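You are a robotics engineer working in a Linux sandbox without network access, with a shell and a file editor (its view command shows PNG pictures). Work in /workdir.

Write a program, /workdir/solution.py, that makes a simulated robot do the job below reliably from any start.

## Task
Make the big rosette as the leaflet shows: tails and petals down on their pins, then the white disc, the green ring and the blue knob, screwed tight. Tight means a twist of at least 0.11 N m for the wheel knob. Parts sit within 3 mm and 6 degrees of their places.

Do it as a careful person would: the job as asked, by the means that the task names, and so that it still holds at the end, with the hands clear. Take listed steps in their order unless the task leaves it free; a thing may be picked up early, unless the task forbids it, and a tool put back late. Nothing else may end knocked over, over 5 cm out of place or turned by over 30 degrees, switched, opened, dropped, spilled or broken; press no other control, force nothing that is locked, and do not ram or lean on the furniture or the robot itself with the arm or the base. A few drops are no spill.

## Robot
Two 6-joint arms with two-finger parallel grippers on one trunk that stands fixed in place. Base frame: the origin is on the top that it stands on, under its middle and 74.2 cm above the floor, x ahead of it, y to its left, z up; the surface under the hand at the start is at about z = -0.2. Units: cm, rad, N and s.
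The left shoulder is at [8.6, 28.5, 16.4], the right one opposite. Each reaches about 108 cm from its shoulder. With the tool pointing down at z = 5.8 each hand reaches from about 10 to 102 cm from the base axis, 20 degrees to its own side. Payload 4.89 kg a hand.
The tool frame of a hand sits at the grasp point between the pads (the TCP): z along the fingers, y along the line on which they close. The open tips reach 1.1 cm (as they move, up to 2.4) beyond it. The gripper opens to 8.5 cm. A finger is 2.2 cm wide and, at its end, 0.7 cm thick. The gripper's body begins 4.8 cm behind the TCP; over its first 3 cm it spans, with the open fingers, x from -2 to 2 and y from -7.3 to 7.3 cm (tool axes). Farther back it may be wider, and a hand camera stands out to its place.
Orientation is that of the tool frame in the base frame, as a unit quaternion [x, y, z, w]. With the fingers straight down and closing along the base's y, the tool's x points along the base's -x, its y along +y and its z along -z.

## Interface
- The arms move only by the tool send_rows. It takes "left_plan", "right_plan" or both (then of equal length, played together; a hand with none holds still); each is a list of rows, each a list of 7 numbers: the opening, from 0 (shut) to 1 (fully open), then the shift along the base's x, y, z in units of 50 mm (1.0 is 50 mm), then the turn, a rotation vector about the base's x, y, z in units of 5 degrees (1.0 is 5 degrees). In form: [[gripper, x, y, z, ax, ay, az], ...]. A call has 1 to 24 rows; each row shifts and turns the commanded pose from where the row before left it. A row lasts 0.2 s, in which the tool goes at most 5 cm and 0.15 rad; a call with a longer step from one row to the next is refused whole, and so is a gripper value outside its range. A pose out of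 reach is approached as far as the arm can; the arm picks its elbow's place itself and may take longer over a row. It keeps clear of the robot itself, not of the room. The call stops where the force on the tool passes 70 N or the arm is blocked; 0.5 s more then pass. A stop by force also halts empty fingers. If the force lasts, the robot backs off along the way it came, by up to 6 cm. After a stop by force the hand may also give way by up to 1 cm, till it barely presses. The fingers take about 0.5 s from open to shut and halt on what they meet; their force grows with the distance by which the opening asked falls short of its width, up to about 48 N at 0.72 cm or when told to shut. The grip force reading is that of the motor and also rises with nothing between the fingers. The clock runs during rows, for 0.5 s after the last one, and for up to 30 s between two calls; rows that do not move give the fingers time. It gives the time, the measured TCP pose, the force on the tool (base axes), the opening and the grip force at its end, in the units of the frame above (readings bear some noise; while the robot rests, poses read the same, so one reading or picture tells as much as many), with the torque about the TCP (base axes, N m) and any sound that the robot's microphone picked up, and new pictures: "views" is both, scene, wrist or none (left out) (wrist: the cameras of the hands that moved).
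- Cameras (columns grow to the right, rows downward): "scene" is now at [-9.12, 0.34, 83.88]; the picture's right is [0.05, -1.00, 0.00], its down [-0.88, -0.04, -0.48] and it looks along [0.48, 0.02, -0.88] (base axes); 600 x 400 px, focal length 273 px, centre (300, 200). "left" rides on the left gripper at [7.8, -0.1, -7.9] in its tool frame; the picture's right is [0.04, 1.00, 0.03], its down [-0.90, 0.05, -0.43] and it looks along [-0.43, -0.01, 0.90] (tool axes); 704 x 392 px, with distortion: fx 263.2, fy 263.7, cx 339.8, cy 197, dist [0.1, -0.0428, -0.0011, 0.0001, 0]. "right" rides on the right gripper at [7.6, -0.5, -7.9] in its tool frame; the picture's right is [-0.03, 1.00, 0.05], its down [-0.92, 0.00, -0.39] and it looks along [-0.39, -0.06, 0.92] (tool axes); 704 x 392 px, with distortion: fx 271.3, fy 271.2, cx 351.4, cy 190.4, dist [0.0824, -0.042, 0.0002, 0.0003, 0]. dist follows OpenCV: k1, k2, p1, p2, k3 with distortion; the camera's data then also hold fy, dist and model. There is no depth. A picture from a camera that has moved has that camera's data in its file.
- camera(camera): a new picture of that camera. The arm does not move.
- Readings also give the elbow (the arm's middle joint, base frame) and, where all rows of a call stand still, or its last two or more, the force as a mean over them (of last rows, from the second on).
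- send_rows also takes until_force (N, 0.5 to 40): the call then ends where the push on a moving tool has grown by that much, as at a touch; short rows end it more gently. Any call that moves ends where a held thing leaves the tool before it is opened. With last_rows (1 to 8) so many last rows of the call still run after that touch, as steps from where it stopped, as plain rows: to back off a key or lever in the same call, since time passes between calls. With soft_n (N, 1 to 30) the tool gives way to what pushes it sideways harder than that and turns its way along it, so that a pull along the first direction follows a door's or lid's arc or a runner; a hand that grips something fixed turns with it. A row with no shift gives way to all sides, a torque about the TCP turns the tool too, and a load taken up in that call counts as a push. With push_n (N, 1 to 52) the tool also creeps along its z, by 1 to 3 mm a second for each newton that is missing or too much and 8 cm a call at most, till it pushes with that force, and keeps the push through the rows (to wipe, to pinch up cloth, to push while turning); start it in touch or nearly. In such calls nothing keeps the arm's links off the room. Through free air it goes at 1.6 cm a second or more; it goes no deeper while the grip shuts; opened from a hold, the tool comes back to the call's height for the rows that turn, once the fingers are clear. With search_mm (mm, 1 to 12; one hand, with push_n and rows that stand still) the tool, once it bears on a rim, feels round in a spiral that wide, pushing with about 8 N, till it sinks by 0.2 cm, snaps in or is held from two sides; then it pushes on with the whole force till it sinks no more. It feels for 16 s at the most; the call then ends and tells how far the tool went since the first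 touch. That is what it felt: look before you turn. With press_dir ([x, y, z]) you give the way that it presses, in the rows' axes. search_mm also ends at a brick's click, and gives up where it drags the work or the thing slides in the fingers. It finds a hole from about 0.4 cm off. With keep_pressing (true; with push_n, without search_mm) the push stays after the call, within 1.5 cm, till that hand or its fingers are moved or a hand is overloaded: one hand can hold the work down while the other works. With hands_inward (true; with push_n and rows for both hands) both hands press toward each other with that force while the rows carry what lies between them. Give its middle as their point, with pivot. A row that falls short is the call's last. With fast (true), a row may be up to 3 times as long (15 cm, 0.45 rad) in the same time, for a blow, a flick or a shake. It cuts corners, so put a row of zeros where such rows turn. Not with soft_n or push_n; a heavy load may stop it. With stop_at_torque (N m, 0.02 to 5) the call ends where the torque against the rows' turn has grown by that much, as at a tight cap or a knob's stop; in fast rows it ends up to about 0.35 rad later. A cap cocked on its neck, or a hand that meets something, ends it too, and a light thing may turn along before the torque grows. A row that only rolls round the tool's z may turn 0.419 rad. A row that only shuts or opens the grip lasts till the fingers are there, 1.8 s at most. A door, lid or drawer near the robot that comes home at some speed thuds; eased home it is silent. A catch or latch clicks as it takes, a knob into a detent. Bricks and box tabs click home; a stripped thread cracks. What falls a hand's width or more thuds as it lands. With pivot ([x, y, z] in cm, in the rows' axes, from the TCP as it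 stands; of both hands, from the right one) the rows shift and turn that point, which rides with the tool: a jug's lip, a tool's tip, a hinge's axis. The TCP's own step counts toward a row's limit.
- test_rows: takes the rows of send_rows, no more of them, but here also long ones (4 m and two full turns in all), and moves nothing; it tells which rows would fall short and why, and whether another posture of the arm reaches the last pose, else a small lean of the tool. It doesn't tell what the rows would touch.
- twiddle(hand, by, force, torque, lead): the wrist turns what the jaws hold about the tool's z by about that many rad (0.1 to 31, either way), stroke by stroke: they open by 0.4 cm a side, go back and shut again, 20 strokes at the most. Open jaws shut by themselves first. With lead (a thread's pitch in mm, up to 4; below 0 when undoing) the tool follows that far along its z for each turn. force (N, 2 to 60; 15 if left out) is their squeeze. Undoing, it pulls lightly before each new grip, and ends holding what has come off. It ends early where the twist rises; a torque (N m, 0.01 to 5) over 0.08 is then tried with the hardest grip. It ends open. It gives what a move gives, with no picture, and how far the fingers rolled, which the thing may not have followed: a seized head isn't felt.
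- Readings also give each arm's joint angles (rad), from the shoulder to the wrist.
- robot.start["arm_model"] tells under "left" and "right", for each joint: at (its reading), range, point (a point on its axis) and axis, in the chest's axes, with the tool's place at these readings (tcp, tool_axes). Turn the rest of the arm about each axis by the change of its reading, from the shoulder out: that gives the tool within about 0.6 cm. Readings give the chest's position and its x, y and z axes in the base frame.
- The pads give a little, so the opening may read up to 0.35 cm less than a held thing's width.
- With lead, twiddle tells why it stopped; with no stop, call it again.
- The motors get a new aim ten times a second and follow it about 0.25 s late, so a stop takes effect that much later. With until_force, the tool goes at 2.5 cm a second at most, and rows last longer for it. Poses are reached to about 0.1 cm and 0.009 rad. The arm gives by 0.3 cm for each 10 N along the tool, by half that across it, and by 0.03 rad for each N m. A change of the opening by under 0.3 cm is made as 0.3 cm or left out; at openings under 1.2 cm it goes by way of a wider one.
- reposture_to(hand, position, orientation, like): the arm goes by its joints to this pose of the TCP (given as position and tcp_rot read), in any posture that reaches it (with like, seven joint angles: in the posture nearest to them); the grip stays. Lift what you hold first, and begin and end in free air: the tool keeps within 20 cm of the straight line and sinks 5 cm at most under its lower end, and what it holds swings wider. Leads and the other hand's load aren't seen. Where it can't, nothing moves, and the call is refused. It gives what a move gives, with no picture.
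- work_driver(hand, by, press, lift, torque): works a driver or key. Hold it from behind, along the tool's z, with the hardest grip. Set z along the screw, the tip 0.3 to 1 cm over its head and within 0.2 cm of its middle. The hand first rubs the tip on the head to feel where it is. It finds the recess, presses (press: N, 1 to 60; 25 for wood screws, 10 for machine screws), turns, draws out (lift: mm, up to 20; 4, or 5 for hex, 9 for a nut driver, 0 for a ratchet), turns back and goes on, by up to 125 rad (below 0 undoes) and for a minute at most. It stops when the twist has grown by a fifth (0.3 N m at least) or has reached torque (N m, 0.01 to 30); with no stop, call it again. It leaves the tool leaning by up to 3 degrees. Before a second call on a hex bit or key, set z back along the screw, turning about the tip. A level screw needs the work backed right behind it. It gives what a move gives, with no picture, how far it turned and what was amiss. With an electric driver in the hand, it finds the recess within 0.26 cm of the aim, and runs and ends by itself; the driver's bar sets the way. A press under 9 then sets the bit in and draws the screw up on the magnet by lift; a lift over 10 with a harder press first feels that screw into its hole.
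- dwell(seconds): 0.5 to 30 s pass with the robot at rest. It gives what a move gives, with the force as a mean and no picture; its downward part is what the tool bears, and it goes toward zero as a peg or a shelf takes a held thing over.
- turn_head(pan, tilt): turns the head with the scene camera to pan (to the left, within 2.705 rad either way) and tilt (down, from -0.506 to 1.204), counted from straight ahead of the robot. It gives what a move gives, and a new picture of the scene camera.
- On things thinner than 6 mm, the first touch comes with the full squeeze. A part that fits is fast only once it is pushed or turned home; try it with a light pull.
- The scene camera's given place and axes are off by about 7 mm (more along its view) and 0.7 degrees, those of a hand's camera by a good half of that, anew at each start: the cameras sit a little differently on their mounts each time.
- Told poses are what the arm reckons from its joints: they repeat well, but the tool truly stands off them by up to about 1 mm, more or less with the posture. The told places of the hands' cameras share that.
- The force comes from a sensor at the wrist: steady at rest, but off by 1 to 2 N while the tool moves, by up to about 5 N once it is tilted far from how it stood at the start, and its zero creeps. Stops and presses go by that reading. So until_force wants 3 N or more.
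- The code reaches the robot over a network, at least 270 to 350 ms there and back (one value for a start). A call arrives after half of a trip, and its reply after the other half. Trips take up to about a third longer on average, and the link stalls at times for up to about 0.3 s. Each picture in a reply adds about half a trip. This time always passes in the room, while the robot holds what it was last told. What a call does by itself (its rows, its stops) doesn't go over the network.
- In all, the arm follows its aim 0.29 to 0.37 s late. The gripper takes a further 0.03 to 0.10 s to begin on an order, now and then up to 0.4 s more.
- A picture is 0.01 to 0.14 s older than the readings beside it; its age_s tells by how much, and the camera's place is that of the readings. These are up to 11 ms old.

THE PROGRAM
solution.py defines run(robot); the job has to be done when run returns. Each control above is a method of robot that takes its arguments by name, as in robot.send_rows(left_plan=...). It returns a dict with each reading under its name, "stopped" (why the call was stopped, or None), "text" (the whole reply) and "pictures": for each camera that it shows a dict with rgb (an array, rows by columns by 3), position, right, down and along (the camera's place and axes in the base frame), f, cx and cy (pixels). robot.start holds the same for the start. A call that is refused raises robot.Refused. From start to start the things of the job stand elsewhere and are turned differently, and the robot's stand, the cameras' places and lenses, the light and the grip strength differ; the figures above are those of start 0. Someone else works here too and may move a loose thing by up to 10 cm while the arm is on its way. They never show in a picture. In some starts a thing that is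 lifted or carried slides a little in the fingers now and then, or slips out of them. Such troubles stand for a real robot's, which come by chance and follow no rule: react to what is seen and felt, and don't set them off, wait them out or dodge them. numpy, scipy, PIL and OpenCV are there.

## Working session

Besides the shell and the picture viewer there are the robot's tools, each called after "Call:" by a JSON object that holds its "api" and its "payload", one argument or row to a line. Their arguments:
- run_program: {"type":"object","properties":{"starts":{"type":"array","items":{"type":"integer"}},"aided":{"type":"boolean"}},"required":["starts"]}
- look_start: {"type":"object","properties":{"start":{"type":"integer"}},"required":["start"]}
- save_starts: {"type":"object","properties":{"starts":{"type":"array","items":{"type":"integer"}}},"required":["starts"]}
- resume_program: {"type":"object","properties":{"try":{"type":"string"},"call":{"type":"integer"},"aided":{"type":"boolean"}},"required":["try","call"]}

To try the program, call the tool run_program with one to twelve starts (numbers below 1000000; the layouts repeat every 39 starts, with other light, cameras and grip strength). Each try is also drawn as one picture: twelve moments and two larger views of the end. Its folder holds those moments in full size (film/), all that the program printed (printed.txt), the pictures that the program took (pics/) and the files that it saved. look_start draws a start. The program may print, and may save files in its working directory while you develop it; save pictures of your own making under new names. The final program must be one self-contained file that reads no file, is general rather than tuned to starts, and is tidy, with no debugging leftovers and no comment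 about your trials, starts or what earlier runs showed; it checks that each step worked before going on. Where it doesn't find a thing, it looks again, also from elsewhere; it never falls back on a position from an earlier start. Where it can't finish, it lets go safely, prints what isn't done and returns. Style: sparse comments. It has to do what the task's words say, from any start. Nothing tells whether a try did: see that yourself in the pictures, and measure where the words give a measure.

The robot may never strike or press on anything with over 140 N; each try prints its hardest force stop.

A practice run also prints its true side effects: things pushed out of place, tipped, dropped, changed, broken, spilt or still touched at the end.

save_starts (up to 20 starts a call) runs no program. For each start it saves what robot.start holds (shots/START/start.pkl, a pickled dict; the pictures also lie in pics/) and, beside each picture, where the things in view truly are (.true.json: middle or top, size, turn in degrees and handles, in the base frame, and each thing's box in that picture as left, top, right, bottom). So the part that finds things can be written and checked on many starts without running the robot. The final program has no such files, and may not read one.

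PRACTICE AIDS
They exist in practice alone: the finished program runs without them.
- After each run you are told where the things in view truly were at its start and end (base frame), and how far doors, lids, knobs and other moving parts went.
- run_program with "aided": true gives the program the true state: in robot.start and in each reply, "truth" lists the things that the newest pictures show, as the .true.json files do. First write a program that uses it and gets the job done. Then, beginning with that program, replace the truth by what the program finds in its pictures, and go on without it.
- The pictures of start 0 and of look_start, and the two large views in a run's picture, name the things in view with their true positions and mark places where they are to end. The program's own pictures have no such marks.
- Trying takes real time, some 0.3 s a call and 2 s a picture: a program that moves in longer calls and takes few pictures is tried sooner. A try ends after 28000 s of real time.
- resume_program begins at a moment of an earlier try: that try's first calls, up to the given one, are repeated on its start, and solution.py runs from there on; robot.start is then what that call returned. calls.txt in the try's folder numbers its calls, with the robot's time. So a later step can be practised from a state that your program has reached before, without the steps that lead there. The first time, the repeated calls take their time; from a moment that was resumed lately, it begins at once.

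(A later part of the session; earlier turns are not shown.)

```bash
cd /workdir; python3 -c "
import json,pickle,numpy as np
from collections import defaultdict
D=defaultdict(list)
for s in range(20):
    T=json.load(open(f'shots/{s}/pics/000_scene.true.json'))['things']
    for t in T:
        if 'size' in t: D[t['name']].append(t['centre']+t['size']+[t['yaw'],t['tilt']]+t['foot_top_z'])
for k,v in D.items():
    v=np.array(v); print(k,len(v)); print('  ',v.min(0)); print('  ',v.max(0))
for k in ['rosette backing','wheel knob','big rosette leaflet']:
  print(k)
  for v in D[k]: print(v)
from PIL import Image
W=Image.new('RGB',(1800,1500))
for i in range(10):
    im=Image.open(f'shots/{i+10}/pics/000_scene.png').crop((100,50,500,283)).resize((600,350),Image.LANCZOS)
    W.paste(im,((i%3)*600,(i//3)*360))
W.save('/tmp/m.png')
"

```

```text
rosette backing 20
   [  27.7   -2.     1.4   11.5   18.3    4.6 -177.     0.    -0.9    3.7]
   [ 47.7  17.6   2.2  12.3  19.6   5.  110.    0.   -0.2   4.5]
rosette petal 120
   [  23.   -38.2    0.6    6.5    4.4    0.7 -156.     0.     0.2    1. ]
   [ 51.5  -4.1   1.4   7.    4.7   0.8 175.    6.    1.    1.7]
rosette tail 57
   [  23.2   26.     0.6   10.2    2.2    0.7 -179.     0.     0.2    1. ]
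   [ 42.   55.4   1.5  10.9   2.4   0.8 176.    0.    1.1   1.8]
rosette disc 20
   [  37.3   29.4    0.3    9.3    9.3    1.5 -150.     0.    -0.4    1.1]
   [ 52.8  52.9   1.1   9.9   9.9   1.6 159.    0.    0.3   1.9]
rosette ring 20
   [  36.5   15.8    0.     5.4    5.4    0.9 -137.     0.    -0.4    0.5]
   [ 52.   41.7   0.8   5.8   5.8   0.9 155.    0.    0.3   1.2]
wheel knob 19
   [  13.9   18.8   -0.2    3.5    3.5    1.3 -172.     0.    -0.9    0.4]
   [ 35.4  35.9   1.    3.8   3.8   1.4 167.    0.    0.3   1.7]
petal tray 20
   [ 32.  -30.8  -0.2  22.2  25.1   1.4 -98.    0.   -0.9   0.5]
   [ 41.6 -11.6   0.5  25.9  29.2   1.6 -76.    0.   -0.2   1.3]
big rosette leaflet 20
   [ 60.   -1.2  12.3  42.   19.3  26.5 -97.    0.   -0.9  25.6]
   [ 66.   21.2  13.1  42.   19.3  26.5 -83.    0.   -0.2  26.3]
rosette parts tray 19
   [  31.8   27.2   -0.2   25.9   25.9    1.4 -110.     0.    -0.9    0.5]
   [ 44.9  46.3   0.6  30.3  30.3   1.6 -81.    0.   -0.2   1.4]
rosette backing
[31.2, 3.7, 2.2, 11.8, 18.7, 4.7, 30.0, 0, -0.2, 4.5]
[27.7, 2.9, 1.6, 11.8, 18.7, 4.7, -57.0, 0, -0.7, 4.0]
[47.7, 7.9, 1.8, 12.1, 19.2, 4.9, -177.0, 0, -0.6, 4.2]
[30.5, 10.7, 1.5, 11.5, 18.3, 4.6, -84.0, 0, -0.9, 3.8]
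[41.3, 7.7, 2.0, 12.3, 19.6, 5.0, -12.0, 0, -0.5, 4.5]
[34.8, 8.0, 2.1, 12.0, 19.0, 4.8, -79.0, 0, -0.3, 4.5]
[30.2, 17.6, 1.8, 12.2, 19.3, 4.9, 110.0, 0, -0.6, 4.2]
[32.2, 7.6, 1.6, 12.3, 19.5, 4.9, -33.0, 0, -0.9, 4.0]
[34.7, 4.3, 1.4, 11.6, 18.5, 4.7, 81.0, 0, -0.9, 3.8]
[35.6, 9.2, 1.9, 11.7, 18.6, 4.7, 110.0, 0, -0.5, 4.2]
[38.3, 16.8, 1.5, 12.3, 19.6, 5.0, -84.0, 0, -0.9, 4.0]
[35.3, 7.7, 1.8, 11.6, 18.5, 4.7, -31.0, 0, -0.5, 4.2]
[29.1, -2.0, 2.0, 12.2, 19.3, 4.9, -19.0, 0, -0.5, 4.4]
[35.4, 5.5, 1.6, 11.5, 18.3, 4.6, 39.0, 0, -0.7, 3.9]
[31.4, 15.2, 1.4, 11.5, 18.3, 4.6, -104.0, 0, -0.9, 3.7]
[36.8, 4.0, 1.5, 11.5, 18.3, 4.6, -7.0, 0, -0.8, 3.8]
[31.8, 3.4, 2.0, 11.9, 18.9, 4.8, 26.0, 0, -0.4, 4.3]
[38.1, 8.6, 1.6, 11.6, 18.5, 4.7, -99.0, 0, -0.8, 3.9]
[33.2, 5.0, 1.6, 11.5, 18.3, 4.6, 87.0, 0, -0.7, 3.9]
[37.7, 10.0, 1.5, 11.5, 18.3, 4.6, -175.0, 0, -0.9, 3.8]
wheel knob
[29.2, 25.5, 1.0, 3.6, 3.6, 1.3, -148.0, 0, 0.3, 1.7]
[28.3, 22.2, 0.5, 3.6, 3.6, 1.3, -13.0, 0, -0.2, 1.1]
[34.5, 30.7, 0.5, 3.7, 3.7, 1.4, 133.0, 0, -0.2, 1.2]
[13.9, 23.2, -0.2, 3.5, 3.5, 1.3, -114.0, 0, -0.9, 0.4]
[25.1, 30.5, 0.7, 3.8, 3.8, 1.4, -82.0, 0, 0.0, 1.4]
[28.0, 32.9, 0.9, 3.7, 3.7, 1.3, 134.0, 0, 0.2, 1.5]
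[26.8, 26.7, 0.3, 3.8, 3.8, 1.4, -162.0, 0, -0.4, 1.0]
[18.0, 22.1, -0.2, 3.6, 3.6, 1.3, 94.0, 0, -0.9, 0.4]
[22.9, 24.1, 0.7, 3.6, 3.6, 1.3, -105.0, 0, 0.1, 1.4]
[23.0, 35.9, 0.2, 3.8, 3.8, 1.4, -89.0, 0, -0.4, 0.9]
[23.7, 23.6, 0.6, 3.6, 3.6, 1.3, 0.0, 0, 0.0, 1.3]
[24.0, 22.4, 0.2, 3.7, 3.7, 1.4, -172.0, 0, -0.5, 0.9]
[22.2, 24.9, 0.4, 3.5, 3.5, 1.3, -13.0, 0, -0.2, 1.1]
[25.3, 35.5, 0.2, 3.5, 3.5, 1.3, -105.0, 0, -0.4, 0.9]
[35.1, 23.4, 0.4, 3.5, 3.5, 1.3, 3.0, 0, -0.3, 1.0]
[29.9, 18.8, 0.7, 3.6, 3.6, 1.3, 37.0, 0, 0.0, 1.4]
[35.4, 28.9, 0.4, 3.6, 3.6, 1.3, 114.0, 0, -0.3, 1.0]
[24.8, 27.2, 0.4, 3.5, 3.5, 1.3, 161.0, 0, -0.2, 1.1]
[26.3, 25.1, 0.3, 3.5, 3.5, 1.3, 167.0, 0, -0.4, 0.9]
big rosette leaflet
[62.9, 8.8, 13.1, 42.0, 19.3, 26.5, -88.0, 0, -0.2, 26.3]
[62.7, 1.9, 12.5, 42.0, 19.3, 26.5, -91.0, 0, -0.7, 25.8]
[66.0, 7.3, 12.6, 42.0, 19.3, 26.5, -97.0, 0, -0.6, 25.9]
[61.2, 9.5, 12.4, 42.0, 19.3, 26.5, -84.0, 0, -0.9, 25.7]
[62.4, 9.8, 12.8, 42.0, 19.3, 26.5, -88.0, 0, -0.5, 26.0]
[62.3, 9.0, 13.0, 42.0, 19.3, 26.5, -95.0, 0, -0.3, 26.3]
[62.1, 13.3, 12.6, 42.0, 19.3, 26.5, -96.0, 0, -0.6, 25.9]
[65.2, 9.9, 12.4, 42.0, 19.3, 26.5, -93.0, 0, -0.9, 25.7]
[61.4, 2.5, 12.4, 42.0, 19.3, 26.5, -94.0, 0, -0.9, 25.6]
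[61.0, 11.6, 12.8, 42.0, 19.3, 26.5, -83.0, 0, -0.5, 26.1]
[61.2, 17.6, 12.3, 42.0, 19.3, 26.5, -88.0, 0, -0.9, 25.6]
[63.1, 10.0, 12.8, 42.0, 19.3, 26.5, -88.0, 0, -0.5, 26.0]
[65.6, -1.2, 12.8, 42.0, 19.3, 26.5, -95.0, 0, -0.5, 26.1]
[60.5, 11.8, 12.6, 42.0, 19.3, 26.5, -86.0, 0, -0.7, 25.8]
[60.0, 21.2, 12.4, 42.0, 19.3, 26.5, -87.0, 0, -0.9, 25.6]
[63.6, 6.9, 12.5, 42.0, 19.3, 26.5, -89.0, 0, -0.8, 25.7]
[64.0, -0.5, 12.8, 42.0, 19.3, 26.5, -96.0, 0, -0.4, 26.1]
[64.8, 6.2, 12.5, 42.0, 19.3, 26.5, -97.0, 0, -0.8, 25.8]
[60.6, 8.9, 12.5, 42.0, 19.3, 26.5, -88.0, 0, -0.7, 25.8]
[64.0, 8.7, 12.4, 42.0, 19.3, 26.5, -88.0, 0, -0.9, 25.7]
```

View /tmp/m.png

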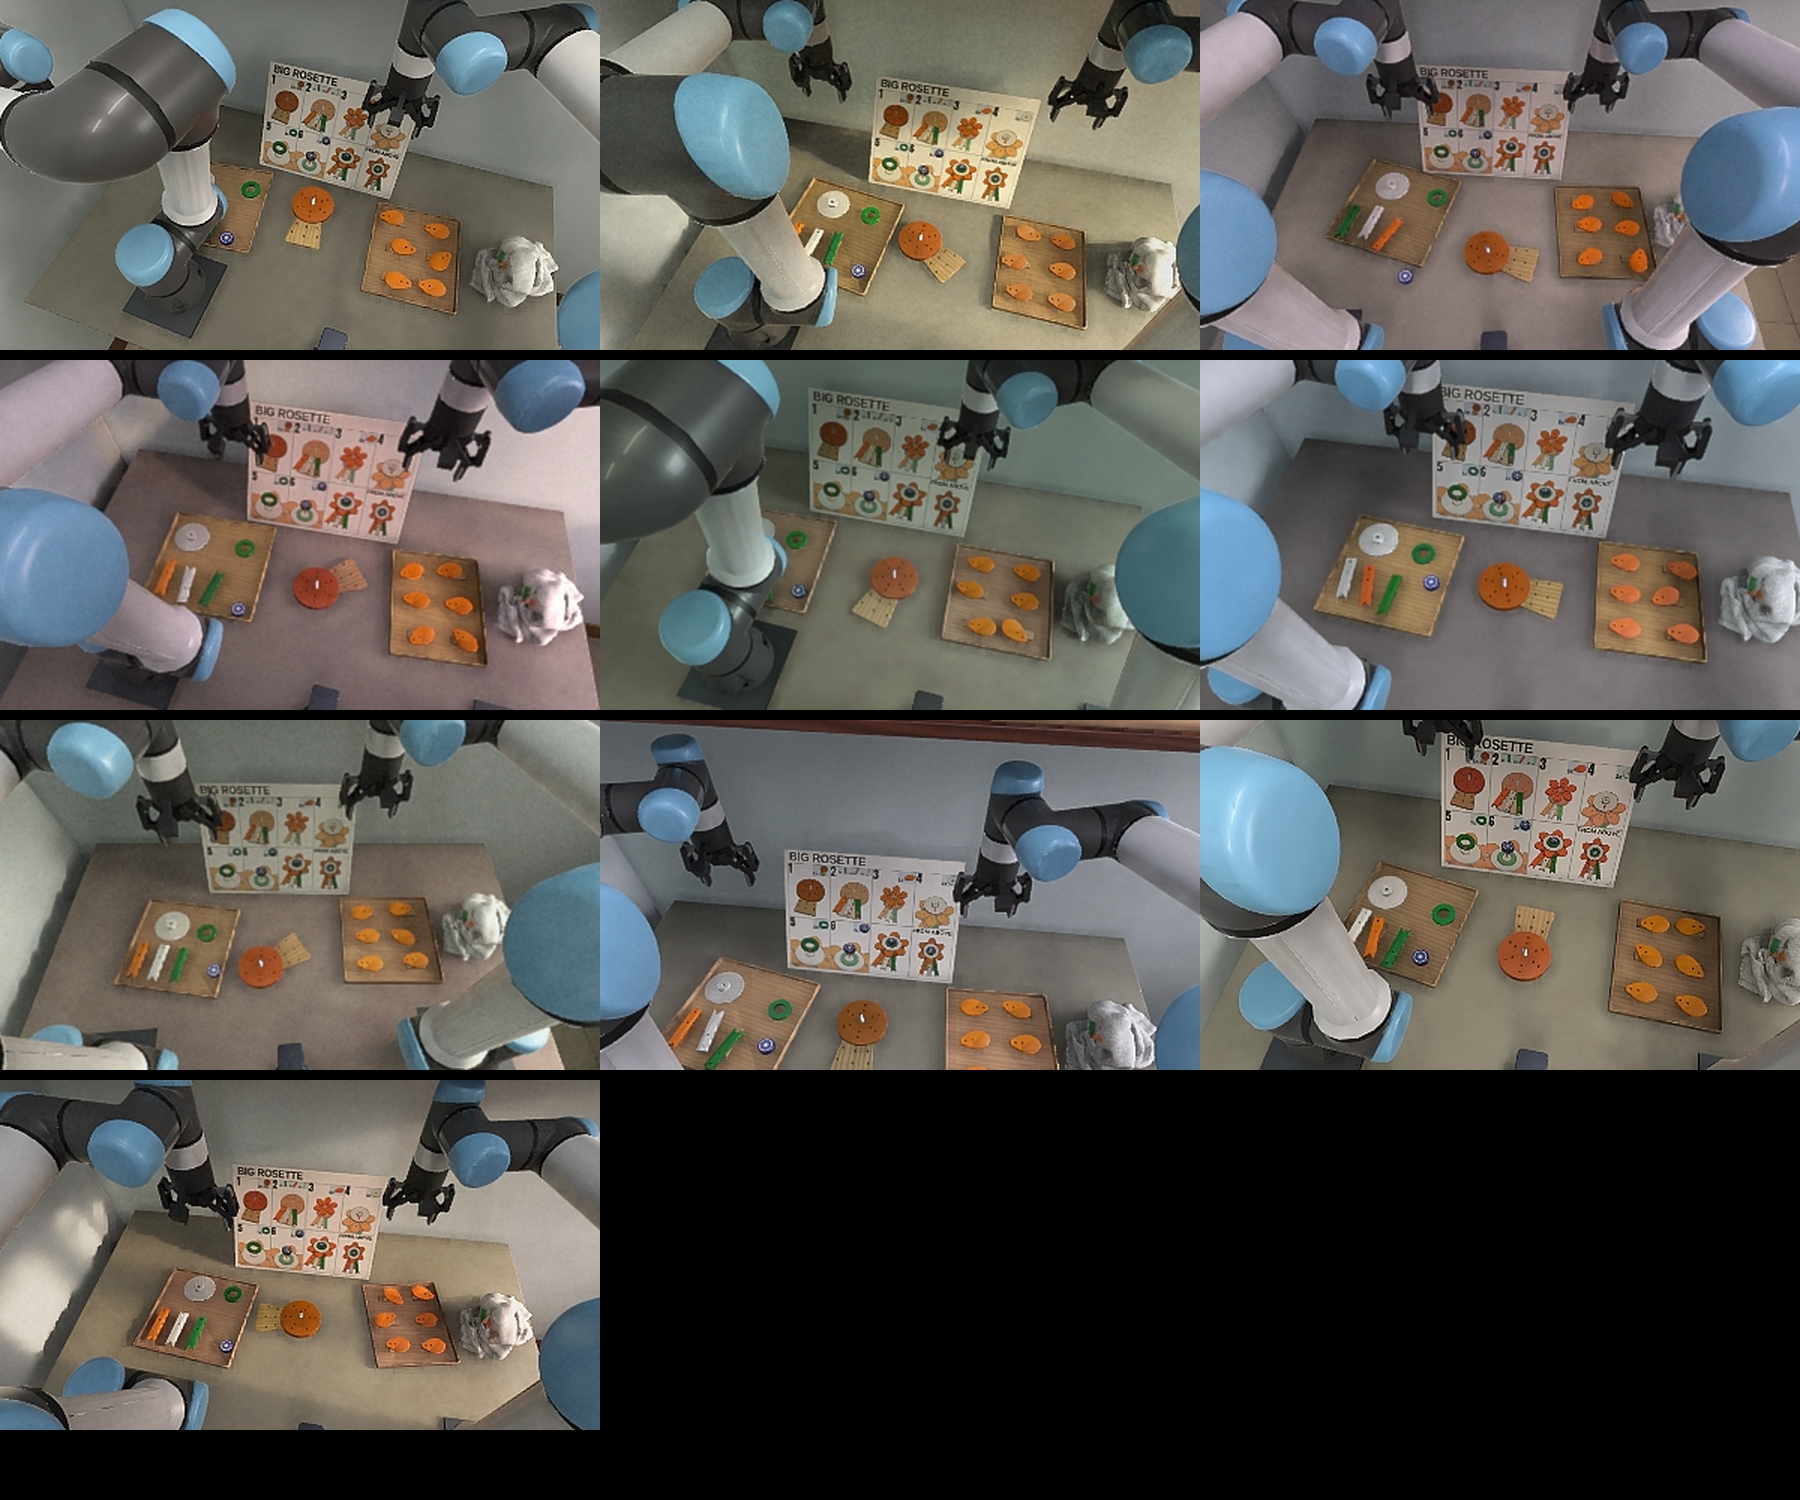

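```bash
mkdir -p /workdir/dev; cd /workdir; cat > dev/base0.py <<'EOF'
import numpy as np, pickle, cv2
from scipy.spatial.transform import Rotation as Rot
DOWN=np.diag([-1.,1,-1])
def Rz(a): return Rot.from_rotvec([0,0,a]).as_matrix()
def Ry(a): return Rot.from_rotvec([0,a,0]).as_matrix()
def Rx(a): return Rot.from_rotvec([a,0,0]).as_matrix()
def tool(yaw,pitch=0,roll=0): return Rz(np.radians(yaw))@Ry(np.radians(pitch))@Rx(np.radians(roll))@DOWN
class Bot:
    def __init__(s,robot):
        s.r=robot; s.last=robot.start; s.log=[]
        s.cmd={h:s.pose(h) for h in ('left','right')}
        s.g={h:min(1,s.last[h+'_grip_width']/8.5) for h in ('left','right')}
    def pose(s,h): return np.array(s.last[h+'_position'],float),Rot.from_quat(s.last[h+'_tcp_rot']).as_matrix()
    def move(s,h,p,R=None,g=None,views='none',step=4.,tag=None,**kw):
        p0,R0=s.pose(h)
        if R is None: R=R0
        if g is not None: s.g[h]=g
        d=np.array(p)-p0; rv=Rot.from_matrix(R@R0.T).as_rotvec()
        n=int(max(1,np.ceil(np.linalg.norm(d)/step),np.ceil(np.linalg.norm(rv)/.14)))
        rows=[[s.g[h],*(d/n/5),*(np.degrees(rv)/n/5)] for _ in range(n)]
        rows=[[float(x) for x in r] for r in rows]
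        while rows:
            c,rows=rows[:24],rows[24:]
            s.last=s.r.send_rows(**{h+'_plan':c},views='none',**kw)
            if s.last['stopped']: print('STOP',s.last['stopped']); break
        p1,R1=s.pose(h)
        print(tag,h,'t',s.last['time'],'err',np.round(p1-p,3),np.round(Rot.from_matrix(R1@R.T).as_rotvec(),4),s.last[h+'_wrist_force'],s.last[h+'_grip_width'],s.last[h+'_grasp_force'])
        if views!='none': s.snap(h,tag)
    def snap(s,h,tag):
        r=s.r.camera(camera=h)
        s.log.append((tag,h,dict(s.last),dict(r)))
        return r
    def save(s): pickle.dump(s.log,open('log.pkl','wb'))
EOF
cat dev/base0.py > solution.py; cat >> solution.py <<'EOF'
def run(robot):
    b=Bot(robot)
    print(robot.start.get('truth'))
    b.move('left',[55,40,30],tool(0))
    print(b.last['text'])
    b.move('right',[45,-24,25],tool(0),views=1,tag='petals_hi')
    print(b.log[-1][3]['text'], b.log[-1][3].keys())
    b.move('right',[32,-21,7],tool(0),views=1,tag='petal_lo')
    b.move('right',[30,-21,5],tool(50),views=1,tag='petal_lo2')
    b.move('right',[30,-21,5],tool(50,-35),views=1,tag='petal_side')
    b.move('right',[30,-21,15],tool(50))
    b.move('right',[40,-45,25],tool(0))
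    b.move('left',[38,36,22],tool(0),views=1,tag='parts_hi')
    b.move('left',[42,40,7],tool(0),views=1,tag='disc')
    b.move('left',[42,40,6],tool(0,-35),views=1,tag='disc_side')
    b.move('left',[42,23,6],tool(0,-35),views=1,tag='ring_side')
    b.move('left',[29,25,5],tool(-90,-35),views=1,tag='knob_side')
    b.move('left',[29,23,5],tool(-90),views=1,tag='knob')
    b.move('left',[28,36,6],tool(-90),views=1,tag='tails')
    b.move('left',[28,36,5],tool(-90,-35),views=1,tag='tails_side')
    b.move('left',[30,20,15],tool(-90))
    b.move('left',[31,0,18],tool(-90),views=1,tag='back_hi')
    c=np.array([29.5,6.7,0])
    for yaw in (-180,-135,-90,-45,0,45,90):
        b.move('left',c+Rz(np.radians(yaw))@[3,0,8],tool(yaw),views=1,tag='back%d'%yaw)
    b.move('left',c+[2,-4,7],tool(30,-40),views=1,tag='back_side')
    b.move('left',c+[2,-4,7],tool(110,-40),views=1,tag='back_side2')
    b.move('left',[35,-2,6],tool(110),views=1,tag='back_plate')
    b.move('left',[35,-2,6],tool(30),views=1,tag='back_plate2')
    b.move('left',[35,5,20],tool(0))
    b.move('left',[50,9,28],tool(0,-25),views=1,tag='leaflet')
    b.move('left',[35,20,28],tool(0))
    b.move('left',[45,55,28],tool(0))
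    b.snap('scene','scene')
    b.save()
EOF
```

```text
(no output)
```

Call:
{"api": "run_program", "payload": {
  "starts": [0],
  "aided": true
}}

```text
start 0: the program ran to its end; ended at 79 s after 58 calls; force stops 0; side effects: none; picture: runs/002_start0/film.png
truly, at the start (base frame, cm): rosette backing middle [31.2, 3.7, 2.2], turned 30.0 degrees; rosette petal middle [30.0, -20.7, 1.3], turned -38.0 degrees; rosette petal middle [30.7, -30.5, 1.3], turned -87.0 degrees; rosette petal middle [38.6, -18.3, 1.3], turned -87.0 degrees; rosette petal middle [39.2, -30.0, 1.3], turned -87.0 degrees; rosette petal middle [47.0, -17.8, 1.3], turned -87.0 degrees; rosette petal middle [47.6, -29.6, 1.3], turned -87.0 degrees; rosette tail middle [27.8, 39.0, 1.5], turned 175.0 degrees; rosette tail middle [27.3, 33.1, 1.5], turned 175.0 degrees; rosette disc middle [40.2, 40.1, 1.1], turned 58.0 degrees; rosette ring middle [41.2, 23.2, 0.8], turned 14.0 degrees; wheel knob middle [29.2, 25.5, 1.0], turned -148.0 degrees; petal tray middle [38.9, -24.1, 0.5], turned -87.0 degrees; big rosette leaflet middle [62.9, 8.8, 13.1], turned -88.0 degrees; white t-shirt middle [42.9, -48.0, 3.0], its own corners (two of the hem, then the upper outer ends) [[35.0, -48.8, -0.1], [42.1, -47.7, -0.1], [48.1, -57.7, -0.1], [37.1, -40.6, -0.1]], the middle of its top edge [51.3, -50.0, 0.3], 20% lying open; rosette parts tray middle [34.1, 34.3, 0.6], turned -95.0 degrees
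truly, at the end (base frame, cm): rosette backing middle [31.2, 3.7, 2.2], turned 30.0 degrees; rosette petal middle [30.0, -20.7, 1.3], turned -38.0 degrees; rosette petal middle [30.7, -30.5, 1.3], turned -87.0 degrees; rosette petal middle [38.6, -18.3, 1.3], turned -87.0 degrees; rosette petal middle [39.2, -30.0, 1.3], turned -87.0 degrees; rosette petal middle [47.0, -17.8, 1.3], turned -87.0 degrees; rosette petal middle [47.6, -29.6, 1.3], turned -87.0 degrees; rosette tail middle [28.3, 45.0, 1.5], turned 175.0 degrees; rosette tail middle [27.8, 39.0, 1.5], turned 175.0 degrees; rosette tail middle [27.3, 33.1, 1.5], turned 175.0 degrees; rosette disc middle [40.2, 40.1, 1.1], turned 58.0 degrees; rosette ring middle [41.2, 23.2, 0.8], turned 14.0 degrees; wheel knob middle [29.2, 25.5, 1.0], turned -148.0 degrees; white t-shirt middle [42.9, -48.0, 3.0], its own corners (two of the hem, then the upper outer ends) [[35.0, -48.8, -0.1], [42.1, -47.7, -0.1], [48.1, -57.7, -0.1], [37.1, -40.6, -0.1]], the middle of its top edge [51.3, -50.0, 0.3], 20% lying open; petal tray middle [38.9, -24.1, 0.5], turned -87.0 degrees; rosette parts tray middle [34.1, 34.3, 0.6], turned -95.0 degrees
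01  0.  ] [ 0.0035 -0.0028  0.001 ] [-0.1, 0.6, 0.2] 8.53 0.1
None right t 15.0 err [ 0.   -0.09  0.02] [-0.002  0.008  0.   ] [0.1, 0.6, -0.1] 8.53 0.0
parts_hi left t 16.9 err [-0.03 -0.03 -0.07] [ 0.    -0.004  0.   ] [0.2, 0.3, -0.1] 8.53 0.1
disc left t 19.1 err [0.05 0.   0.03] [-0.002  0.002 -0.002] [0.3, -0.1, 0.3] 8.53 0.0
disc_side left t 21.5 err [-0.06  0.02  0.3 ] [0.0019 0.1714 0.0006] [-0.5, -0.2, 1.3] 8.53 0.2
ring_side left t 23.2 err [-0.03 16.32  0.3 ] [0.0038 0.1631 0.0012] [-0.1, -0.4, 1.0] 8.53 0.1
knob_side left t 24.8 err [12.98 14.33  1.31] [0.1296 0.1266 1.5676] [0.1, -0.6, 0.8] 8.53 0.1
knob left t 26.5 err [12.8  16.15  1.31] [-0.3492 -0.3523  1.5341] [0.0, -0.4, 0.8] 8.53 0.1
tails left t 28.1 err [13.8   3.15  0.31] [-0.3507 -0.3507  1.5341] [0.1, -0.3, 1.0] 8.53 0.0
tails_side left t 29.7 err [13.8   3.15  1.31] [0.1298 0.1261 1.5594] [-0.1, -0.2, 1.0] 8.53 0.0
None left t 33.5 err [-0.02 -0.07 -0.11] [ 0.0028  0.0028 -0.0057] [0.2, 0.5, 0.0] 8.53 0.0
back_hi left t 35.7 err [ 0.06 -0.01  0.04] [ 0.0057  0.     -0.0028] [0.4, 0.1, -0.1] 8.53 0.1
back-180 left t 39.9 err [ 0.02  0.   -0.09] [-0.002  0.008  0.002] [0.3, 0.0, 0.1] 8.53 0.1
back-135 left t 42.6 err [0.011 0.031 0.   ] [-0.0008  0.0018  0.0005] [-0.3, 0.2, -0.1] 8.53 0.0
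back-90 left t 45.3 err [-0.01  0.   -0.03] [-0.      0.0028  0.0014] [0.3, 0.3, 0.4] 8.53 0.1
back-45 left t 47.9 err [0.049 0.021 0.03 ] [ 0.0037 -0.0015 -0.0005] [-0.5, 0.0, -0.1] 8.53 0.1
back0 left t 50.6 err [-0.01  0.06  0.05] [0.    0.002 0.   ] [-0.1, -0.3, 0.2] 8.53 0.0
back45 left t 53.2 err [ 0.019 -0.011  0.03 ] [0.0037 0.0015 0.0023] [0.3, -0.4, -0.2] 8.53 0.1
back90 left t 55.9 err [-0.03 -0.02  0.  ] [0. 0. 0.] [0.5, -0.5, -0.2] 8.53 0.1
back_side left t 59.1 err [ 0.05 -0.09  0.09] [ 0.0008 -0.0008 -0.0046] [-0.8, -0.9, 1.8] 8.53 0.0
back_side2 left t 62.8 err [ 0.06  0.08 -0.02] [ 0.0046 -0.0038  0.0001] [0.6, -0.4, -0.1] 8.53 0.1
back_plate left t 65.4 err [-0.08 -0.09 -0.03] [-0.0044  0.0007 -0.0009] [0.4, 0.3, 0.2] 8.53 0.0
back_plate2 left t 68.9 err [ 0.11  0.07 -0.06] [-0.003   0.0033 -0.0016] [0.1, -0.1, -0.3] 8.53 0.0
None left t 71.2 err [-0.07  0.03  0.01] [ 0.002 -0.006 -0.002] [0.2, 0.0, 0.0] 8.53 0.1
leaflet left t 73.1 err [ 0.01 -0.02  0.07] [0.0011 0.0051 0.0043] [-0.8, -0.4, 1.5] 8.53 0.1
None left t 75.6 err [-0.07 -0.11 -0.06] [-0.008 -0.006  0.   ] [0.2, -0.1, -0.1] 8.53 0.1
None left t 78.6 err [0.06 0.09 0.04] [ 0.     0.006 -0.002] [0.0, 0.2, 0.0] 8.53 0.0
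```

```bash
cd /workdir; ls runs/002_start0 runs/002_start0/pics | head -60; head -c 7000 runs/002_start0/printed.txt | tail -c 4000; cat runs/002_start0/calls.txt | cut -c1-300 | head -30
```

```text
runs/002_start0:
calls.txt
film
film.png
log.pkl
pics
printed.txt
solution.py

runs/002_start0/pics:
000_left.json
000_left.png
000_right.json
000_right.png
000_scene.json
000_scene.png
003_right.json
003_right.png
006_right.json
006_right.png
008_right.json
008_right.png
010_right.json
010_right.png
016_left.json
016_left.png
018_left.json
018_left.png
020_left.json
020_left.png
023_left.json
023_left.png
025_left.json
025_left.png
027_left.json
027_left.png
029_left.json
029_left.png
032_left.json
032_left.png
036_left.json
036_left.png
039_left.json
039_left.png
041_left.json
041_left.png
044_left.json
044_left.png
046_left.json
046_left.png
049_left.json
049_left.png
051_left.json
051_left.png
054_left.json
054_left.png
056_left.json
056_left.png
059_left.json
059_left.png
'name': 'rosette parts tray', 'centre': [34.1, 34.3, 0.6], 'size': [28.9, 28.9, 1.6], 'yaw': -95.0, 'tilt': 0, 'foot_top_z': [-0.2, 1.4]}]
None left t 1.5 err [-0.05  0.05  0.06] [ 0.    -0.004  0.   ] [0.1, 0.2, 0.1] 8.53 0.0
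time: 1.5
left_position: [54.95, 40.05, 30.06]
left_tcp_rot: [0.0, 1.0, 0.0, 0.002]
left_wrist_force: [0.1, 0.2, 0.1]
left_moment: [-0.02, 0.02, 0.0]
left_grip_width: 8.53
left_grasp_force: 0.0
left_joint angles: [-0.237, -0.045, 0.0, 1.735, 1.693, 1.569, -0.239]
left_elbow: [4.29, 40.9, 58.91]
right_position: [58.51, -19.88, 25.64]
right_tcp_rot: [0.001, 1.0, 0.0, 0.0]
right_wrist_force: [0.3, -0.1, 0.2]
right_moment: [0.0, 0.04, 0.0]
right_grip_width: 8.53
right_grasp_force: 0.0
right_joint angles: [0.161, 0.168, 0.0, 1.62, 1.787, 1.571, 0.162]
right_elbow: [12.89, -40.2, 58.28]
left joints allow a turn about the tool's z of: [2.793, -3.142]
chest position: [-0.0, -0.0, 16.42]
chest axes: [[1.0, 0.0001, 0.0], [-0.0001, 1.0, 0.0], [0.0, 0.0, 1.0]]
head pan, tilt: [0.049, 1.072]
petals_hi right t 3.2 err [-0.01 -0.04  0.04] [ 0.002 -0.004 -0.002] [0.2, 0.3, 0.3] 8.53 0.1
taken dict_keys(['stopped', 'text', 'taken', 'truth', 'pictures'])
petal_lo right t 5.8 err [ 0.02  0.06 -0.06] [-0.002 -0.002 -0.002] [0.9, 0.3, 0.5] 8.53 0.1
petal_lo2 right t 8.7 err [-0.04  0.04  0.01] [-0.0035  0.0028  0.0054] [1.1, 0.2, 0.9] 8.53 0.0
petal_side right t 10.7 err [-0.03  0.03  0.05] [-0.2501  0.208   0.0037] [1.2, -0.5, 0.7] 8.53 0.1
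None right t 12.6 err [-0.03 -0.01  0.  ] [ 0.0035 -0.0028  0.001 ] [-0.1, 0.6, 0.2] 8.53 0.1
None right t 15.0 err [ 0.   -0.09  0.02] [-0.002  0.008  0.   ] [0.1, 0.6, -0.1] 8.53 0.0
parts_hi left t 16.9 err [-0.03 -0.03 -0.07] [ 0.    -0.004  0.   ] [0.2, 0.3, -0.1] 8.53 0.1
disc left t 19.1 err [0.05 0.   0.03] [-0.002  0.002 -0.002] [0.3, -0.1, 0.3] 8.53 0.0
disc_side left t 21.5 err [-0.06  0.02  0.3 ] [0.0019 0.1714 0.0006] [-0.5, -0.2, 1.3] 8.53 0.2
ring_side left t 23.2 err [-0.03 16.32  0.3 ] [0.0038 0.1631 0.0012] [-0.1, -0.4, 1.0] 8.53 0.1
knob_side left t 24.8 err [12.98 14.33  1.31] [0.1296 0.1266 1.5676] [0.1, -0.6, 0.8] 8.53 0.1
knob left t 26.5 err [12.8  16.15  1.31] [-0.3492 -0.3523  1.5341] [0.0, -0.4, 0.8] 8.53 0.1
tails left t 28.1 err [13.8   3.15  0.31] [-0.3507 -0.3507  1.5341] [0.1, -0.3, 1.0] 8.53 0.0
tails_side left t 29.7 err [13.8   3.15  1.31] [0.1298 0.1261 1.5594] [-0.1, -0.2, 1.0] 8.53 0.0
None left t 33.5 err [-0.02 -0.07 -0.11] [ 0.0028  0.0028 -0.0057] [0.2, 0.5, 0.0] 8.53 0.0
back_hi left t 35.7 err [ 0.06 -0.01  0.04] [ 0.0057  0.     -0.0028] [0.4, 0.1, -0.1] 8.53 0.1
back-180 left t 39.9 err [ 0.02  0.   -0.09] [-0.002  0.008  0.002] [0.3, 0.0, 0.1] 8.53 0.1
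back-135 left t 42.6 err [0.011 0.031 0.   ] [-0.0008  0.0018  0.0005] [-0.3, 0.2, -0.1] 8.53 0.0
back-90 left t 45.3 err [-0.01  0.   -0.03] [-0.      0.0028  0.0014] [0.3, 0.3, 0.4] 8.53 0.1
back-45 left t 47.9 err [0.049 0.021 0.03 ] [ 0.0037 -0.0015 -0.0005] [-0.5, 0.0, -0.1] 8.53 0.1
back0 left t 50.6 err [-0.01  0.06  0.05] [0.    0.002 0.   ] [-0.1, -0.3, 0.2] 8.53 0.0
back45 left t 53.2 err [ 0.019 -0.011  0.03 ] [0.0037 0.0015 0.0023] [0.3, -0.4, -0.2] 8.53 0.1
back90 left t 55.9 err [-0.03 -0.02  0.  ] [0. 0. 0.] [0.5, -0.5, -0.2] 8.53 0.1
back_side left t 59.1 err [ 0.05 -0.09  0.09] [ 0.0008 -0.0008 -0.0046] [-0.8, -0.9, 1.8] 8.53 0.0
back_side2 left t 62.8 err [ 0.06  0.08 -0.02] [ 0.0046 -0.0038  0.0001] [0.6, -0.4, -0.1] 8.53 0.1
back_plate left t 65.4 err [-0.08 -0.09 -0.03] [-0.0044  0.0007 -0.0009] [0.4, 0.3, 0.2] 8.53 0.0
back_plate2 left t 68.9 err [ 0.11  0.07 -0.06] [-0.003   0.0033 -0.0016] [0.1, -0.1, -0.3] 8.53 0.0
None left t 71.2 err [-0.07  0.03  0.01] [ 0.002 -0.006 -0.002] [0.2, 0.0, 0.0] 8.53 0.1
leaflet left t 73.1 err [ 0.01 -0.02  0.07] [0.0011 0.0051 0.0043] [-0.8, -0.4, 1.5] 8.53 0.1
None left t 75.6 err [-0.07 -0.11 -0.06] [-0.008 -0.006  0.   ] [0.2, -0.1, -0.1] 8.53 0.1
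None left t 78.6 err [0.06 0.09 0.04] [ 0.     0.006 -0.002] [0.0, 0.2, 0.0] 8.53 0.0
1 1.5 s send_rows
2 3.2 s send_rows
3 3.5 s camera
4 5.8 s send_rows
5 6.2 s camera
6 8.7 s send_rows
7 9.0 s camera
8 10.7 s send_rows
9 11.0 s camera
10 12.6 s send_rows
11 15.0 s send_rows
12 16.9 s send_rows
13 17.2 s camera
14 19.1 s send_rows
15 19.4 s camera
16 21.5 s send_rows
17 21.9 s camera
18 23.2 s send_rows
19 23.5 s camera
20 24.8 s send_rows
21 25.1 s camera
22 26.5 s send_rows
23 26.9 s camera
24 28.1 s send_rows
25 28.4 s camera
26 29.7 s send_rows
27 30.1 s camera
28 33.5 s send_rows
29 35.7 s send_rows
30 36.1 s camera
```

View /workdir/runs/002_start0/film.png

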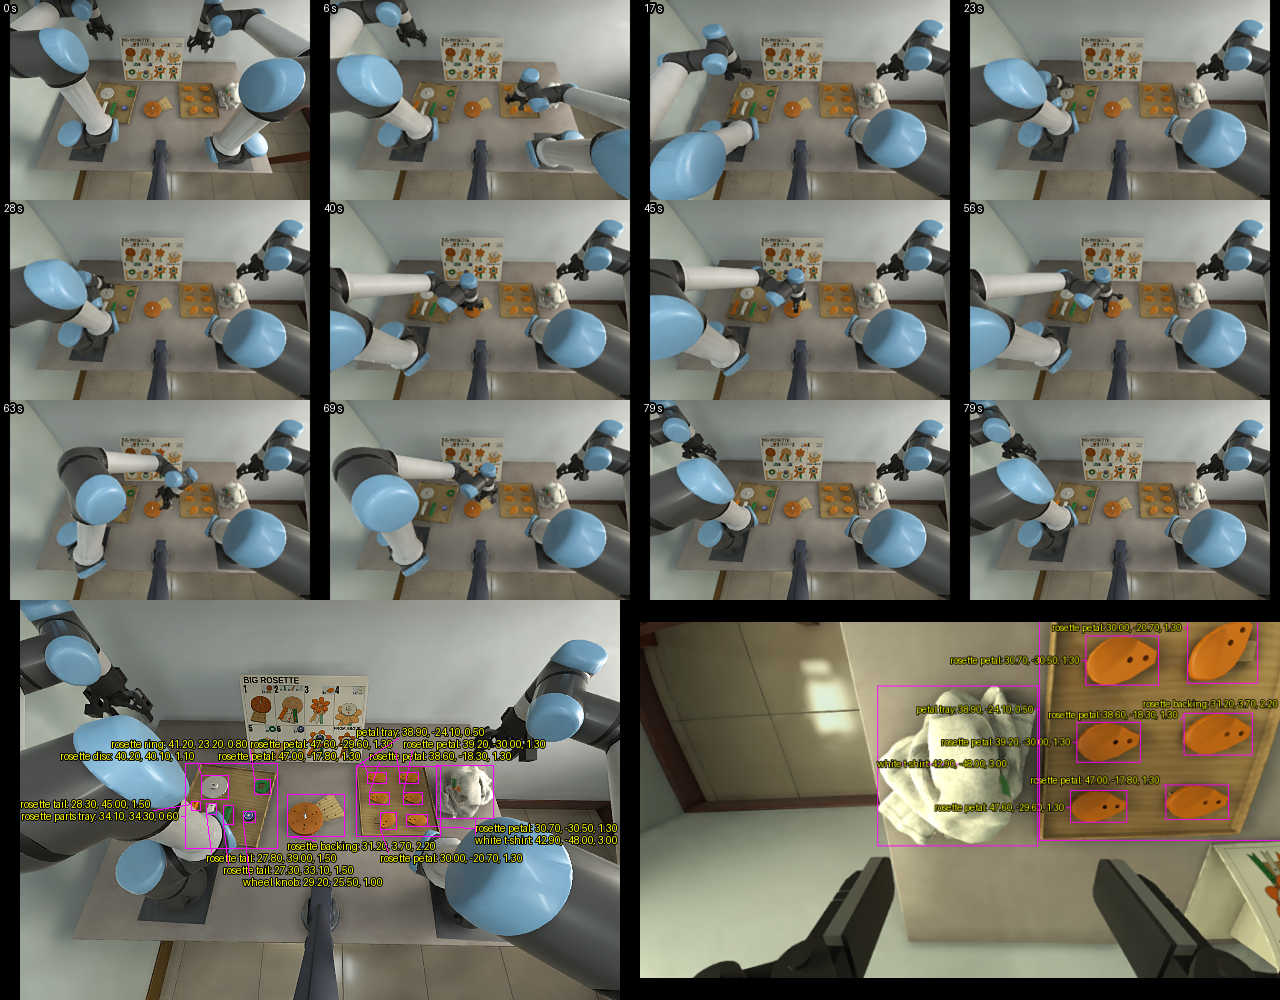

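```bash
cd /workdir; cat > dev/mont.py <<'EOF'
import sys,pickle,numpy as np,cv2
from PIL import Image
def mont(ims,cols=2,out='/tmp/m.png',tags=None,scale=1):
    ims=[cv2.resize(np.ascontiguousarray(i),None,fx=scale,fy=scale,interpolation=cv2.INTER_CUBIC if scale>1 else cv2.INTER_AREA) for i in ims]
    h=max(i.shape[0] for i in ims); w=max(i.shape[1] for i in ims)
    rows=-(-len(ims)//cols)
    W=np.zeros((rows*h,cols*w,3),np.uint8)
    for k,i in enumerate(ims):
        if i.ndim==2: i=np.dstack([i]*3)
        i=i.copy()
        if tags: cv2.putText(i,str(tags[k]),(3,14),0,.5,(255,255,0),1)
        W[k//cols*h:k//cols*h+i.shape[0],k%cols*w:k%cols*w+i.shape[1]]=i
    Image.fromarray(W).save(out)
if __name__=='__main__':
    L=pickle.load(open(sys.argv[1]+'/log.pkl','rb'))
    sel=[l for l in L if l[0] in sys.argv[4:]]
    mont([l[3]['pictures'][l[1]]['rgb'] for l in sel],tags=[l[0] for l in sel],out=sys.argv[2],scale=float(sys.argv[3]),cols=2 if float(sys.argv[3])<1.5 else 1)
EOF
python3 dev/mont.py runs/002_start0 /tmp/m.png 1.3 petals_hi petal_lo petal_lo2 petal_side parts_hi disc_side
python3 dev/mont.py runs/002_start0 /tmp/a.png 1.3 back_hi back0 back_side back_side2 back_plate back_plate2
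python3 dev/mont.py runs/002_start0 /tmp/b.png 2.4 leaflet; python3 -c "
from PIL import Image; Image.open('/tmp/b.png').rotate(180).save('/tmp/b.png')"
```

```text
(no output)
```

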